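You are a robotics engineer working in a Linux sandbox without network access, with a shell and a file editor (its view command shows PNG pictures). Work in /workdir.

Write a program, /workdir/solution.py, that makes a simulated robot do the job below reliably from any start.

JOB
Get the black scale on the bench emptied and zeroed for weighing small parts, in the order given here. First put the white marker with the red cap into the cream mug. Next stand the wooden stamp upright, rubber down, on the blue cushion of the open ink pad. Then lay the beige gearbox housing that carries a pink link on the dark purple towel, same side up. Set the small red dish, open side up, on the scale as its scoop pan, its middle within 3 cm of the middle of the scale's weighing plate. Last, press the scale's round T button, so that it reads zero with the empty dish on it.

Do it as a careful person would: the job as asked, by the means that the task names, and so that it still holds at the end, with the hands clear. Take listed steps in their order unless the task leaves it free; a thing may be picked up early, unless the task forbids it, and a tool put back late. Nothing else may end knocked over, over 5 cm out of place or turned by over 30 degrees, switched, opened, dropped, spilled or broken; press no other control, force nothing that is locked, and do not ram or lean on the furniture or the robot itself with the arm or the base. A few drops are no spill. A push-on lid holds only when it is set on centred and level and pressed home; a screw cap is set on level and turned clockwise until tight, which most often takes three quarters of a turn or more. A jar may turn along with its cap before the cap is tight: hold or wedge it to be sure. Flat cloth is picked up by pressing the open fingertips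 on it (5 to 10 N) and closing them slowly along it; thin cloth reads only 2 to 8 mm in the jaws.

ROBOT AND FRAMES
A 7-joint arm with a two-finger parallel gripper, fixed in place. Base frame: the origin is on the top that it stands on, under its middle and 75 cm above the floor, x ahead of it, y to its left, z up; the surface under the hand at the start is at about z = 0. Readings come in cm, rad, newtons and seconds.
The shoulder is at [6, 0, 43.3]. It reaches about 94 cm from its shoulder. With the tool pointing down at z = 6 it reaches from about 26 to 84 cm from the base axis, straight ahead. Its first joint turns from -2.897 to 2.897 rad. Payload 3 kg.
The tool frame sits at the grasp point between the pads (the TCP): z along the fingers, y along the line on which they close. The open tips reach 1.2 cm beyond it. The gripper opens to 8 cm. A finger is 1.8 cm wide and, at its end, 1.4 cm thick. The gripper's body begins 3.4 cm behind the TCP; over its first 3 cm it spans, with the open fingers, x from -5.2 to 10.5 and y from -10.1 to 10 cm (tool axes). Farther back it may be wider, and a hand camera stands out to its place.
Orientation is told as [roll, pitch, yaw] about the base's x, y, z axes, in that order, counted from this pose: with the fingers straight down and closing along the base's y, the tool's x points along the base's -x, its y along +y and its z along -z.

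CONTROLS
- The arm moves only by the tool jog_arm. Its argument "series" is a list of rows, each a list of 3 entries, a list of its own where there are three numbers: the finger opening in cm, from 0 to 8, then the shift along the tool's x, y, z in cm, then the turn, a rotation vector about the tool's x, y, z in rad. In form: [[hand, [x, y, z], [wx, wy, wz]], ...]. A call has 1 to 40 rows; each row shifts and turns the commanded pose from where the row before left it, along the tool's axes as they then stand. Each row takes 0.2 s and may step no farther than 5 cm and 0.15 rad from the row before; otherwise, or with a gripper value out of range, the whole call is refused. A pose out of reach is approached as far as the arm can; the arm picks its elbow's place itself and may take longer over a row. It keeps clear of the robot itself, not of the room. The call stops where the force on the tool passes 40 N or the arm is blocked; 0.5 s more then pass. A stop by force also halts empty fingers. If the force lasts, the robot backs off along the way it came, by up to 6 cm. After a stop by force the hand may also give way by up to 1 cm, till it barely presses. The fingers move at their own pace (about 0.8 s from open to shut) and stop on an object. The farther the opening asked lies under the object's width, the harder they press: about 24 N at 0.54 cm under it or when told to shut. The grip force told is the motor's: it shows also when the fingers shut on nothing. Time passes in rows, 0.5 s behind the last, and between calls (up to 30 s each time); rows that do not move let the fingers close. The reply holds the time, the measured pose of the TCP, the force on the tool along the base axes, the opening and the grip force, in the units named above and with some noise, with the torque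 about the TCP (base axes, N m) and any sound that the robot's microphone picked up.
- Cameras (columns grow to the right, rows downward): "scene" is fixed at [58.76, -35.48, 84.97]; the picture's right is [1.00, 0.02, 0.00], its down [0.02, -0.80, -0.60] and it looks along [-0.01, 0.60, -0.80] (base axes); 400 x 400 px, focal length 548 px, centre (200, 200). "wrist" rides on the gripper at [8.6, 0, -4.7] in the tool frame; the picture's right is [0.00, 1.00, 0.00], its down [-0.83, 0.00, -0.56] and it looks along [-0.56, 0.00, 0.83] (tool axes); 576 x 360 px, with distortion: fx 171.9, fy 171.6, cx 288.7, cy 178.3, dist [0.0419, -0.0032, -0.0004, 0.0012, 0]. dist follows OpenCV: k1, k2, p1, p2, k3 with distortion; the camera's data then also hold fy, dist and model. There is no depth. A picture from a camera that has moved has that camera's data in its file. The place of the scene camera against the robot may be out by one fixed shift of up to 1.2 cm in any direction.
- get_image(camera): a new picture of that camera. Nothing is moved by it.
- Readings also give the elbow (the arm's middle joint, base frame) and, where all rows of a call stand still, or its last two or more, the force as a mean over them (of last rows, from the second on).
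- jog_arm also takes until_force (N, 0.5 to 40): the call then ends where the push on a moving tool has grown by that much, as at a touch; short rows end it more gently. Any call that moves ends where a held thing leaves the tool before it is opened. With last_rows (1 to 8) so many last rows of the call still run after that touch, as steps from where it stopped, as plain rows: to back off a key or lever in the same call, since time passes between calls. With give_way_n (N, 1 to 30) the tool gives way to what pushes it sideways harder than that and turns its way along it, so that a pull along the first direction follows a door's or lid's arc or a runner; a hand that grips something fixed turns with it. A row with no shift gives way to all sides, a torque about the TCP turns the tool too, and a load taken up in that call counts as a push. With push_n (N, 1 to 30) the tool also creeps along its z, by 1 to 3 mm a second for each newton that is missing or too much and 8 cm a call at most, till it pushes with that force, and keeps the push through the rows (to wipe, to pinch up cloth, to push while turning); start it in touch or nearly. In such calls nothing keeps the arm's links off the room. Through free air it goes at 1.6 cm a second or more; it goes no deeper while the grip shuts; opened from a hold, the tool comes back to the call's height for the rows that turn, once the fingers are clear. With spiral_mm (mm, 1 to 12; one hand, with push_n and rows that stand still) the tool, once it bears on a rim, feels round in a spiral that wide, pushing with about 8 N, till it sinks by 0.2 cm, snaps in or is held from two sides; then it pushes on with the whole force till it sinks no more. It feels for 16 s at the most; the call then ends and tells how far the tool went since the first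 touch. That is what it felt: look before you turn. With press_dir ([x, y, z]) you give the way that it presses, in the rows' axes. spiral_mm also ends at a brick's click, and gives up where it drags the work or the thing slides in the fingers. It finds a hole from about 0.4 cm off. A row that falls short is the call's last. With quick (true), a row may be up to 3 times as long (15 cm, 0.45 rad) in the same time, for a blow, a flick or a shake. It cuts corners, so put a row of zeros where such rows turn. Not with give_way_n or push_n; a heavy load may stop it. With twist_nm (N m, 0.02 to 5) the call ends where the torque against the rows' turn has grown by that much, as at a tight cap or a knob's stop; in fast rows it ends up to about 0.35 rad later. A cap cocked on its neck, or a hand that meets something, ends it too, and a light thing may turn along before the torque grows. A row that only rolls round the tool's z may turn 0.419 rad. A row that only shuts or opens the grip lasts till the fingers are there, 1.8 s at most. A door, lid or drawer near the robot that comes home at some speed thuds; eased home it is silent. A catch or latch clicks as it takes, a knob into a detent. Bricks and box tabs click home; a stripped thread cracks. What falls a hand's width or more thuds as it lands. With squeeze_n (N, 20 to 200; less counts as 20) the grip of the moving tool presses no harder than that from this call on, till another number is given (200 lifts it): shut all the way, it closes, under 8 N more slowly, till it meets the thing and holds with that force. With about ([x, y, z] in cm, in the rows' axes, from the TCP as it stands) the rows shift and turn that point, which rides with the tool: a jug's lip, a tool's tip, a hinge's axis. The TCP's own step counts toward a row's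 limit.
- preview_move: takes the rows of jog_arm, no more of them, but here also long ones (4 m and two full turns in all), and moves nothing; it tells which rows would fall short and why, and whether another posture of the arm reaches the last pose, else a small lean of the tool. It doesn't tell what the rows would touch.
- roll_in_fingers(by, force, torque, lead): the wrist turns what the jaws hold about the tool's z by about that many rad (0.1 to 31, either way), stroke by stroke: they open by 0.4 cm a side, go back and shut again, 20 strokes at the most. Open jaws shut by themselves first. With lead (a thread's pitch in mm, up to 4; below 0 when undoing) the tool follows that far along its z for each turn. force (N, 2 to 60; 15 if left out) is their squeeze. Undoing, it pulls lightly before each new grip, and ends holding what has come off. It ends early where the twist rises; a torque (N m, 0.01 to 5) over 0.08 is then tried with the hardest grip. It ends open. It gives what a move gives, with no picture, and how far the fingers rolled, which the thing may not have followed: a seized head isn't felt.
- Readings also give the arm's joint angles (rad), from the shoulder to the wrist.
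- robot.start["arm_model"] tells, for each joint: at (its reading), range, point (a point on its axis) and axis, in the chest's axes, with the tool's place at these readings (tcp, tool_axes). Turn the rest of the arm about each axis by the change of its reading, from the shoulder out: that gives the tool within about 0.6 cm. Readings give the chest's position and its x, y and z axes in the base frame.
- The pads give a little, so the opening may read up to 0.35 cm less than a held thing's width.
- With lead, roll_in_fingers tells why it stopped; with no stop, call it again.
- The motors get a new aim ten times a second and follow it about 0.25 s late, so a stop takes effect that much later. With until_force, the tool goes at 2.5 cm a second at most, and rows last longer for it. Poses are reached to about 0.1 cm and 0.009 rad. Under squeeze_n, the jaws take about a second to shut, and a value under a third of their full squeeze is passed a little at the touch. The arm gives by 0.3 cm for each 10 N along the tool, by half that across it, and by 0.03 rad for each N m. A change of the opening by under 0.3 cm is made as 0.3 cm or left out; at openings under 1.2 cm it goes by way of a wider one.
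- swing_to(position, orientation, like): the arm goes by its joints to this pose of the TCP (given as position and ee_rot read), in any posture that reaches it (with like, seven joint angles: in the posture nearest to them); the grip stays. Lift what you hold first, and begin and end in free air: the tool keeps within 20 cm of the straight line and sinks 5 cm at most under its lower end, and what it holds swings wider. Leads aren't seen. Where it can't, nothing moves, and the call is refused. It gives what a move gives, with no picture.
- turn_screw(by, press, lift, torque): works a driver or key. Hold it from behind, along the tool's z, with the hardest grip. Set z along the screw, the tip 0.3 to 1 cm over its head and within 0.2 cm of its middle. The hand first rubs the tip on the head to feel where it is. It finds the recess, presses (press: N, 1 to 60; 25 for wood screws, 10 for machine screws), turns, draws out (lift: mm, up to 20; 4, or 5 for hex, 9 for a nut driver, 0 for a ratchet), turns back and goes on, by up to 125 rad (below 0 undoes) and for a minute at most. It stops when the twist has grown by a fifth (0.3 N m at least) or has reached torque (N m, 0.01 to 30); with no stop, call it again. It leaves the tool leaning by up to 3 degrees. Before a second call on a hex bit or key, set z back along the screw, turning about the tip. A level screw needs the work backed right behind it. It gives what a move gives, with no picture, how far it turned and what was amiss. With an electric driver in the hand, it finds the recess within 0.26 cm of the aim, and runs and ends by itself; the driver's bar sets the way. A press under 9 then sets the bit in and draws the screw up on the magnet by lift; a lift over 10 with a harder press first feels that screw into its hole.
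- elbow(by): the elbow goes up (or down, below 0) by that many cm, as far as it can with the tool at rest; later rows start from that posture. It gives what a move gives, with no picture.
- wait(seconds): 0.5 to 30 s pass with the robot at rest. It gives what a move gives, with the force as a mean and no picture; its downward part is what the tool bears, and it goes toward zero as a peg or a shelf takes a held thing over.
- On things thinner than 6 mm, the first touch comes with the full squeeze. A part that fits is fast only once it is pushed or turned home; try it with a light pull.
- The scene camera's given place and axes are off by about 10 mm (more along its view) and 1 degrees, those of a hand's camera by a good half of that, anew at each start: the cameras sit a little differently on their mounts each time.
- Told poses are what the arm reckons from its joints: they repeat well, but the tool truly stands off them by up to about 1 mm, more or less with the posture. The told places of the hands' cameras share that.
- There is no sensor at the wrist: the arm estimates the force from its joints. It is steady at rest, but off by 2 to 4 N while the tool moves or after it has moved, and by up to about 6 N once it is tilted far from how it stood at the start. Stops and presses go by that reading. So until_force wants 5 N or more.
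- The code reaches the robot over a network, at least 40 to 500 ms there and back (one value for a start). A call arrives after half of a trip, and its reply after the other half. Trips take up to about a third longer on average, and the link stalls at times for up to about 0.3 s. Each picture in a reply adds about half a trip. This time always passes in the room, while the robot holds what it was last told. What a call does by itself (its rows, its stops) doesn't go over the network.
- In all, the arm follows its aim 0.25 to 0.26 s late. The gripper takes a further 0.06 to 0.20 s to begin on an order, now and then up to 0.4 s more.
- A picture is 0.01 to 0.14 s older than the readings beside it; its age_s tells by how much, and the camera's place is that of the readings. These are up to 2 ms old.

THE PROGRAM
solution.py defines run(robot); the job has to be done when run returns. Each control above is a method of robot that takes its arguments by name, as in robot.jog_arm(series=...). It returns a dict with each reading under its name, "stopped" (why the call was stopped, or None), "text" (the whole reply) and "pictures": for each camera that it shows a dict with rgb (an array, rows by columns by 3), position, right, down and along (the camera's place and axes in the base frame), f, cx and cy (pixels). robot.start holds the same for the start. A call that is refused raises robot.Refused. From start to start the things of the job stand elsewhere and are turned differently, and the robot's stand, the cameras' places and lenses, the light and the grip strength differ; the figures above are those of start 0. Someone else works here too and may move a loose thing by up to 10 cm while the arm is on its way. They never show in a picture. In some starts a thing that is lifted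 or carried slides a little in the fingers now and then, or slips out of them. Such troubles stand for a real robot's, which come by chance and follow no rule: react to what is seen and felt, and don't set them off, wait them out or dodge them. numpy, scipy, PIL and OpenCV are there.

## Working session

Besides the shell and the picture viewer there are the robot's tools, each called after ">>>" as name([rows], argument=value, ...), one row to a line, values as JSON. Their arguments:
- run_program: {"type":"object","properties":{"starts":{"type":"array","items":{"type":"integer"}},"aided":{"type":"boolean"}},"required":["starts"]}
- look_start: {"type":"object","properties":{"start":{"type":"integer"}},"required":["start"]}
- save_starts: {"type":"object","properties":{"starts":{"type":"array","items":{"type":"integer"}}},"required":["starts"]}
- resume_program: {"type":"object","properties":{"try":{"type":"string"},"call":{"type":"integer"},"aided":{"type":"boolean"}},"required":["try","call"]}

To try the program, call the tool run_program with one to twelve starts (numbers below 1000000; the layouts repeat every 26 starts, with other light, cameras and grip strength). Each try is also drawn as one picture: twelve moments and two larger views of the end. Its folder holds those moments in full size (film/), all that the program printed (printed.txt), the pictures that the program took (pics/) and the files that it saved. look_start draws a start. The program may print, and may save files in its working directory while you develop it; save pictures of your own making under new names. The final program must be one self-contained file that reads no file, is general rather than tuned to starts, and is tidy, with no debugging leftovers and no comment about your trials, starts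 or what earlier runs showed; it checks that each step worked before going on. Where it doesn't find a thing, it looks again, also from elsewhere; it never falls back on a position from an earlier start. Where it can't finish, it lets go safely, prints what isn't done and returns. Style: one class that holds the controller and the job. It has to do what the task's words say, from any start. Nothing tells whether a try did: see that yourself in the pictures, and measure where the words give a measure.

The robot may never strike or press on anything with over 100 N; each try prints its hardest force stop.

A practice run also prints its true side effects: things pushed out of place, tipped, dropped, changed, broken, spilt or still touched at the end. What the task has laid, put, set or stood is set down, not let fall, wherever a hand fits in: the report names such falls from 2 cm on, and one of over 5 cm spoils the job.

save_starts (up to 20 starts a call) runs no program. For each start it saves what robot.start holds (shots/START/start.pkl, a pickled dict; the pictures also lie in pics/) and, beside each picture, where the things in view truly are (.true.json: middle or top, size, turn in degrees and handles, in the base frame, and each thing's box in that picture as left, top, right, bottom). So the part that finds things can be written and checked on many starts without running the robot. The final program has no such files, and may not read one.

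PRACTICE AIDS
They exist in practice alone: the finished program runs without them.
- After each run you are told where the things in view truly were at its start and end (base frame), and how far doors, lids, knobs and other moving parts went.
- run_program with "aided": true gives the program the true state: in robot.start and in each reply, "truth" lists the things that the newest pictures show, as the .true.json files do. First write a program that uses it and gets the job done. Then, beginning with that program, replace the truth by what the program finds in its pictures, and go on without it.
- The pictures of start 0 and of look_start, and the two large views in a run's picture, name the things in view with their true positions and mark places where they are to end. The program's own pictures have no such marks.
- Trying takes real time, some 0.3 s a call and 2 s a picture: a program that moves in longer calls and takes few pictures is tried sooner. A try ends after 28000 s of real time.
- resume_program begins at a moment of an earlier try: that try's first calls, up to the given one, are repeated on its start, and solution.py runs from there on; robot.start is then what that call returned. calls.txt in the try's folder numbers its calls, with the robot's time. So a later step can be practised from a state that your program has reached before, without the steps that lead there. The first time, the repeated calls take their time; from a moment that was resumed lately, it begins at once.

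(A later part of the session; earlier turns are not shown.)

```bash
cd /workdir && sed -n 831,1300p solution.py
```

```text
    # ------------------------------------------------------------------ choosing grasps and goals

    @staticmethod
    def grasps(name):
        """The ways to take a thing: the tool's pose in its frame, the opening, the width held and a cost."""
        found = []

        def add(frame, tilt, flip, opening, width, cost):
            tool = frame @ pitched(-tilt) @ yawed(flip) @ DOWN
            found.append(SimpleNamespace(index=len(found), tool=tool, opening=opening, width=width, cost=cost))

        def tip_depth(tilt):
            return 1.2 * np.cos(tilt) + 0.95 * abs(np.sin(tilt))

        half_turns, tilts = (0.0, np.pi), (0.0, -0.3, 0.3, -0.6, 0.6)
        if name == "marker":
            for end, reach, tilt, flip, opening in product(half_turns, (3.9, 4.6), (0.2, 0.4, 0.6, 0.78), half_turns,
                                                           (2.5, 3.4)):
                frame = pitched(-np.pi / 2) @ yawed(end) @ pose((-reach, 0, tip_depth(tilt) - 0.78))
                add(frame, tilt, flip, opening, 1.9, 0.15 * (flip == 0) + 0.5 * (opening < 3) + 0.1 * (reach > 4))
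            for reach, tilt, flip in product((-6.1, -5.0, -2.5, 0.0, 2.5, 5.0, 6.1), (*tilts, -0.9, 0.9, -1.1, 1.1),
                                             half_turns):
                add(pitched(-np.pi / 2) @ pose((reach, 0, tip_depth(tilt) - 0.78)), tilt, flip, 2.8, 1.9, 4.0)
        elif name == "stamp":
            knob_tilts = (0.0, 0.25, 0.5, 0.68, 0.84, 1.13, 1.2, 1.57)
            for angle, tilt, flip in product(np.arange(24) * np.pi / 12, knob_tilts, half_turns):
                frame = pose((0, 0, KNOB_HEIGHT), (0, 0, angle)) @ pose((-0.3 * np.sin(tilt) ** 2, 0, 0))
                add(frame, tilt, flip, 5.5, 3.0, 0.0)
            for side, tilt, flip in product(half_turns, tilts, half_turns):
                lying = yawed(side) @ pose((0, tip_depth(tilt) - 0.9, 1.05), (-np.pi / 2, 0, 0))
                add(lying @ yawed(np.pi / 2), tilt, flip, 8.0, 6.2, 1.0)
                for end in (-2.2, 2.2):
                    add(lying @ pose((end, 0, 0)), tilt, flip, 4.0, 2.0, 2.0)
        elif name == "housing":
            for tilt, flip in product(tilts, half_turns):
                add(pose((-1.0, 0, 0.7 + tip_depth(tilt))), tilt, flip, 8.0, 5.15, abs(tilt))
        else:
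            for tilt, flip in product(tilts, half_turns):
                height = 0.85 + tip_depth(tilt)
                add(pose((0, 0, height)), tilt, flip, 8.0, 6.9, abs(tilt))
                for quarter, wall in enumerate((3.33, 4.83, 3.33, 4.83)):
                    frame = yawed(quarter * np.pi / 2) @ pose((0, wall, height), (-0.11, 0, 0))
                    add(frame, tilt, flip, 2.8, 0.25, 0.6 + abs(tilt))
        return found

    def goals(self, name):
        """The poses in which a thing may end, and their costs."""
        target, angles, found = self.things[TARGETS[name]], np.arange(24) * np.pi / 12, []
        if name == "marker":
            for angle, (lean, height), end in product(angles, ((0.1, 0.5), (0.3, 0.5), (0.25, 1.5)), (0.0, np.pi)):
                foot = target @ yawed(angle) @ pose((-4.3 * np.tan(lean), 0, MUG_FLOOR + height), (0, lean, 0))
                found.append((foot @ pose((0, 0, MARKER_HALF), (end, 0, 0)), lean + 2 * height))
        elif name == "stamp":
            for angle, end, shift in product((0.0, -0.15, 0.15, -0.3, 0.3), (0.0, np.pi), (0.0, -0.9, 0.9)):
                found.append((target @ pose((shift, 0, CUSHION_TOP), (0, 0, angle + end)), 2 * abs(angle) + abs(shift)))
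        elif name == "housing":
            found = self.flat_spots(angles)
        else:
            found = [(target @ pose(PLATE, (0, 0, angle)), 0.2 * abs(np.sin(2 * angle))) for angle in angles]
        return np.array([place for place, _ in found]), np.array([cost for _, cost in found])

    def waysides(self, name):
        """Free poses on the scale's plate from which a thing can be taken anew, and their costs."""
        points, found = np.vstack([skin(part, 1.0) for part in SHAPES[name]]), []
        for x, y, angle, rest in product((-7.5, -4, 0), (-4, 0, 4), np.arange(12) * np.pi / 6, RESTS[name][:2]):
            place = self.things["scale"] @ pose((x, y, SCALE_TOP), (0, 0, angle)) @ rest
            spread = apply(place, points)
            on_plate = distance(self.things["scale"], SHAPES["scale"][0], spread * (1, 1, 0) + (0, 0, 1.7)).max() < 0
            room = min(distance(*part, spread + (0, 0, 0.5)).min() for part in self.obstacles(name, "scale"))
            if on_plate and room > 1.0:
                outward = place[:2, 2] @ (place[:2, 3] - SHOULDER) / np.linalg.norm(place[:2, 3] - SHOULDER)
                found.append((place, 15 * (place[2, 2] < 0.9) + 4 * outward + 2 * ramp(room, 6, 1)))
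        return np.array([place for place, _ in found]).reshape(-1, 4, 4), np.array([cost for _, cost in found])

    def flat_spots(self, angles):
        """For each heading of the housing, the smoothest spot near the towel's middle, and its cost."""
        middle, step = self.things["towel"][:3, 3], 0.25
        points, roughness = self.grid(middle, 15, step, TOWEL_TOP), []
        for view in self.sightings["towel"]:
            shade = cv2.GaussianBlur(np.log(self.sample(view, view.image.mean(2), points) + 0.05), (0, 0), 0.4 / step)
            slope = np.minimum(np.hypot(*np.gradient(shade, step)), 0.4)
            slope[self.sample(view, self.evidence(view, "purple"), points) < -0.3] = 0.6
            roughness.append(np.where(self.sample(view, view.free, points) > 0.9, slope, 0.2))
        roughness = np.maximum(np.mean(roughness, 0) - 0.07, 0)
        footprint = self.grid((0.25, -0.25), (6.5, 3.25), 0.5, 0)

        def cost(place):
            x, y, _ = np.rint((apply(place, footprint) - points[0, 0]).T / step).astype(int)
            return 80 * roughness[-y, x].mean() + 0.02 * np.sum((place[:3, 3] - middle)[:2] ** 2)

        shifts = [(x, y, TOWEL_TOP + 0.7) for x, y in product(np.arange(-5, 5.1), repeat=2) if np.hypot(x, y) <= 5]
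        places = [min((pose(middle + shift, (0, 0, angle)) for shift in shifts), key=cost) for angle in angles]
        return [(place, cost(place)) for place in places]

    def plan(self, name, place, grasps, costs, goals):
        """Of some grasps on a thing at a place, with their costs: the best and its best goal, or None."""
        holds = np.array([grasp.tool for grasp in grasps])[:, None]
        ends = goals[0] @ holds
        totals = costs[:, None] + goals[1] + 0.08 * np.abs(self.heading(ends)[1] - self.heading(place @ holds)[1])
        totals[np.isfinite(totals)] += self.strain(ends[np.isfinite(totals)])
        best, least = None, np.inf
        for index in np.argsort(totals.min(1, initial=np.inf)):
            left = np.flatnonzero(totals[index] < least)
            if len(left):
                total = totals[index, left] + self.crowding(ends[index, left], grasps[index].opening, name)
                if total.min() < least:
                    best, least = (grasps[index], goals[0][left[total.argmin()]]), total.min()
        return best

    def best_grasp(self, name, goals):
        """The grasp with which a thing is best both taken and brought to one of the goals, with that goal, or None."""
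        grasps = self.grasps(name)
        tools = np.array([self.things[name] @ grasp.tool for grasp in grasps])
        costs = np.array([grasp.cost + self.setbacks.get((name, grasp.index), 0.0) for grasp in grasps])
        costs += np.where(np.abs(tools[:, 2, 1]) < 0.35, self.strain(tools) + 5 * tools[:, 2, 1] ** 2, np.inf)
        for opening in {grasp.opening for grasp in grasps}:
            same = np.isfinite(costs) & [grasp.opening == opening for grasp in grasps]
            costs[same] += self.crowding(tools[same], opening, name)
        return self.plan(name, self.things[name], grasps, costs, goals)

    # ------------------------------------------------------------------ picking and placing

    def pick(self, name, grasp):
        """Take a thing with a grasp, watching it while the hand comes down."""
        self.grasp = grasp
        self.opening = self.grasp.opening
        self.setbacks[name, self.grasp.index] = self.setbacks.get((name, self.grasp.index), 0.0) + 0.3
        self.travel(self.raised(self.things[name] @ self.grasp.tool, HAND_FLOOR))
        for _ in range(2):
            view = self.picture()
            if not self.still_there(name, view) or self.others_moved(name, view):
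                self.sightings.pop(name)
                raise RuntimeError(f"the {name} or a thing beside it was moved")
            hover = self.raised(self.things[name] @ self.grasp.tool)
            self.move([hover], 2.0)
        self.settle(hover)
        self.picked_at = self.things[name]
        self.sightings.pop(name)
        self.handled.add(name)
        if self.lower(self.picked_at @ self.grasp.tool) > 0.4:
            raise RuntimeError(f"the fingers met something on their way down to the {name}")
        self.grip(0.0)
        if abs(self.state["gripper_width"] - self.grasp.width + 0.1) > 0.6:
            raise RuntimeError(f"the fingers did not close on the {name}")
        self.held, self.in_hand, self.load_bias = name, np.linalg.inv(self.grasp.tool), pose()
        view = self.picture()
        self.load_bias = np.linalg.inv(view.tool @ self.in_hand) @ self.seen_load(view)
        self.move([above(self.tool, 1.6)], 0.8)

    def border_match(self, view, place):
        """How well the borders of the marker's two red ends, at a pose, match a picture."""
        along = np.r_[np.arange(-7.4, -5.3, 0.05), np.arange(0.95, 2.95, 0.05), np.arange(5.8, 7.6, 0.05)]
        eye = apply(np.linalg.inv(place), view.pose[:3, 3])
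        around = np.arctan2(eye[1], eye[0]) + np.linspace(-0.8, 0.8, 5)[:, None]
        points = np.stack(np.broadcast_arrays(0.92 * np.cos(around), 0.92 * np.sin(around), along), -1)
        red = np.median(self.sample(view, self.evidence(view, "red"), apply(place, points)), 0) > 0
        return 0.05 * red @ np.where((np.abs(along) < 6.7) & ((along < -5.95) | (along > 1.95)), 1, -1)

    def seen_load(self, view):
        """The pose in which the load shows in a picture, as it may have swung or sunk between the pads."""
        name = self.held
        seen = expected = view.tool @ self.in_hand @ self.load_bias
        self.aim(view, hide_load=False)
        if name == "marker":
            grip = pose((0, 0, self.grasp.tool[2, 3]))
            trials = [expected @ grip @ pitched(turn) @ np.linalg.inv(grip) for turn in np.arange(-0.48, 0.49, 0.015)]
            seen = max(trials, key=lambda trial: self.border_match(view, trial) - 1.2 * gap(expected, trial)[1])
        elif name != "stamp":
            trial = self.fit(name, expected, [view], (2, 4), view.tool, (0.6, 0.2))
            if np.all(np.array(gap(expected, trial)) < (2.5, 0.5)) and (self.quality(name, trial, [view]) or 0) > 0.55:
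                seen = trial
        self.aim(view)
        return seen

    def check_load(self, view):
        """Correct the load's pose in the fingers by how it differs from its first picture; tells if it has slid."""
        in_hand = np.linalg.inv(view.tool) @ self.seen_load(view) @ np.linalg.inv(self.load_bias)
        slid = np.any(np.array(gap(self.in_hand, in_hand)) > (0.35, 0.05))
        if slid:
            self.in_hand = in_hand
        return slid

    def put(self, name, target, goals):
        """Carry the held thing to the best of some goals, see that their target is still there, and set it down."""
        for _ in range(3):
            hold = SimpleNamespace(tool=np.linalg.inv(self.in_hand), opening=self.grasp.opening)
            found = self.plan(name, self.tool @ self.in_hand, [hold], np.zeros(1), goals)
            if found is None:
                self.put_back()
                raise RuntimeError(f"the {name} can't be brought to its place as it is held")
            hover = self.raised(found[1] @ hold.tool, self.floor)
            self.travel(hover)
            view = self.picture()
            slid = self.check_load(view)
            if not self.still_there(target, view) and not self.still_there(target, self.glance(target, hover)):
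                self.sightings.pop(target)
                raise RuntimeError(f"the {target} is not where it was")
            if not slid:
                break
        self.set_down(found[1], 2.8 if name == "housing" else 1.5)

    def glance(self, name, hover):
        """Take a picture of a thing from beside the load, and return to a tool pose."""
        view = self.look(apply(self.things[name], SHAPES[name][0].middle), span=20)
        self.travel(hover)
        return view

    def set_down(self, place, slack):
        """Lower the held thing to a pose and let go once it rests there, or by at most slack cm higher."""
        tool = place @ np.linalg.inv(self.in_hand)
        hover = self.raised(tool)
        self.move([hover], 1.5)
        self.settle(hover)
        if self.lower(above(tool, -0.3)) > slack + 0.3:
            raise RuntimeError(f"the {self.held} met something on its way down")
        self.let_go()

    def let_go(self):
        """Open the fingers a little and lift them clear."""
        if self.held:
            self.things[self.held], self.held = self.tool @ self.in_hand, None
        if self.grasp:
            self.grip(min(self.grasp.width + 1.4, 8.0))
        self.move([above(self.tool, 4.0)], 1.0)
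        self.move([self.raised(self.tool, HAND_FLOOR)], 3.0)
        self.opening = 8.0

    def put_back(self):
        """Return the held thing to where it was taken."""
        self.in_hand = np.linalg.inv(self.grasp.tool)
        self.travel(self.raised(self.picked_at @ self.grasp.tool, self.floor))
        self.set_down(self.picked_at, 2.0)

    def in_place(self, name):
        """Whether the hand camera shows a thing where it is to end."""
        target = self.things[TARGETS[name]]
        if name == "marker":
            return self.marker_in_mug()
        self.locate(name)
        local = np.linalg.inv(target) @ self.things[name]
        if name == "stamp":
            return local[2, 2] > 0.9 and (np.abs(apply(local, SHAPES[name][-1].points)[:, :2]) < (4.9, 3.0)).all()
        if name == "housing":
            self.recognise("towel", self.sightings[name], target[:3, 3], 14)
            return np.linalg.norm((self.things[name] - self.things["towel"])[:2, 3]) < 7.5
        return np.linalg.norm(local[:2, 3] - PLATE[:2]) < 1.8

    def marker_in_mug(self):
        """Whether two pictures agree that one of the marker's red ends stands over the mug's rim."""
        self.things["stowed marker"] = mug = self.things["mug"]
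        spot = apply(mug, (0, 0, 8.0))
        views = [self.look(spot, span=20), self.second_look(spot)]
        points = np.vstack([self.grid(spot, 5.5, 0.2, height) for height in np.arange(10.5, 14.1, 0.3)])
        if (np.min([self.sample(view, self.evidence(view, "red"), points) for view in views], 0) > 0.5).sum() > 30:
            del self.things["marker"]
            return True
        del self.things["stowed marker"]
        return False

    def advance(self, name):
        """Take a thing to its place or, failing that, to where it can be taken better; tells if it is the former."""
        target = TARGETS[name]
        for other in ("scale", "mug", "pad", "dish", target, name):
            if other not in self.sightings and other != self.held:
                self.locate(other)
        if self.held:
            self.put(name, target, self.goals(name))
            return True
        for support, choices in ((target, self.goals), ("scale", self.waysides)):
            goals = choices(name)
            found = self.best_grasp(name, goals)
            if found:
                self.pick(name, found[0])
                self.put(name, support, goals)
                return choices == self.goals
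        self.sightings.pop(name)
        raise RuntimeError(f"there is no way to take the {name}")

    def transfer(self, name):
        """Bring a thing to its place, starting anew after each mishap."""
        for _ in range(TRIES):
            try:
                if self.advance(name):
                    if self.in_place(name):
                        self.sightings.pop(name, None)
                        return
                    print(f"The {name} did not come to rest in its place.")
            except RuntimeError as mishap:
                print(f"Starting anew, since {mishap}.")
                if not self.held and self.opening == 0:
                    self.let_go()
                    if name == "marker" and gap(self.things[name], self.things["mug"])[0] < 22 and self.marker_in_mug():
                        return
        raise LookupError(f"the {name} could not be brought to its place")

    # ------------------------------------------------------------------ zeroing the scale

    def press_button(self, force):
        """Press the T button with the shut fingers."""
        tools = np.array([self.things["scale"] @ pose(BUTTON, (0, 0, angle)) @ DOWN @ pose((0, 0, -1.2))
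                          for angle in np.arange(8) * np.pi / 4])
        outward = tools[:, :3, 0] @ self.things["scale"][:3, 0]
        costs = self.strain(tools) + self.crowding(tools, 0.0, "scale") + outward
        self.opening = 0.0
        self.travel(self.raised(tools[costs.argmin()], HAND_FLOOR))
        if not self.still_there("scale", self.picture()):
            self.sightings.pop("scale")
            raise RuntimeError("the scale was moved")
        hover = above(tools[costs.argmin()], 2.0)
        self.move([hover], 2.0, until_force=10.0)
        self.settle(hover)
        self.lower(above(hover, -2.55), force)
        self.move([hover], 1.0)

    def reads_zero(self):
        """Whether the display shows "0 g": a tall hollow ring, then a small one with a tail, and nothing more."""
        display, step = self.things["scale"] @ pose(DISPLAY, (0, 0, np.pi / 2)), 0.05
        x, y = self.grid((0, 0), (2.3, 0.8), step, 0)[..., :2].transpose(2, 0, 1)
        strokes = [np.exp(-((np.hypot((x - middle[0]) / half[0], (y - middle[1]) / half[1]) - 1) / 0.4) ** 2)
                   for middle, half in (((-1.0, 0.1), (0.38, 0.62)), ((0.85, -0.05), (0.42, 0.45)))]
        strokes.append(np.exp(-((x - 1.25) / 0.17) ** 2) * (y < 0.4))
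        template = np.max(strokes, 0).astype(np.float32)
        self.opening = 8.0
        for tilt in (0.0, 0.35):
            view = self.look(display[:3, 3], tilt=tilt, span=20)
            grey = self.sample(view, view.image.mean(2), apply(display, self.grid((0, 0), (2.8, 1.3), step, 0)))
            ink = cv2.morphologyEx(grey, cv2.MORPH_BLACKHAT, np.ones((25, 25), np.uint8))
            if cv2.matchTemplate(ink, template, cv2.TM_CCOEFF_NORMED).max() > 0.78:
                return True
        return False

    def tare(self):
        """Zero the scale with the dish on it."""
        for force in (7.0, 10.0, 14.0, 14.0):
            try:
                if "scale" not in self.sightings:
                    self.locate("scale")
                self.press_button(force)
                if self.reads_zero():
                    return
            except RuntimeError as mishap:
                print(f"Starting anew, since {mishap}.")
        raise LookupError("the scale does not read zero")

    # ------------------------------------------------------------------ the job

    def run(self):
        left = ["marker into the mug", "stamp onto the ink pad", "housing onto the towel", "dish onto the scale",
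                "zeroing the scale"]
        try:
            self.first_scene = self.make_view("scene", self.robot.start["pictures"]["scene"])
            for name in TARGETS:
                self.transfer(name)
                left.pop(0)
            self.tare()
            print("Done: the scale is emptied and reads zero with the dish on it.")
        except Exception as failure:
            print(f"Stopped, since {failure}. Not done: {', '.join(left)}.")
            self.give_up()

    def give_up(self):
        """Set down what the hand holds, and lift the hand clear."""
        with suppress(RuntimeError, self.robot.Refused):
            if self.held:
                self.put_back()
        with suppress(RuntimeError, self.robot.Refused):
            if self.held:
                self.travel(self.from_polar(self.to_polar(self.tool)[0], 50.0, self.tool[2, 3], 0.0, 0.0, 0.0))
                self.lower(above(self.tool, 1.5 - self.tool[2, 3]))
            self.let_go()


def run(robot):
    ScaleJob(robot).run()
```

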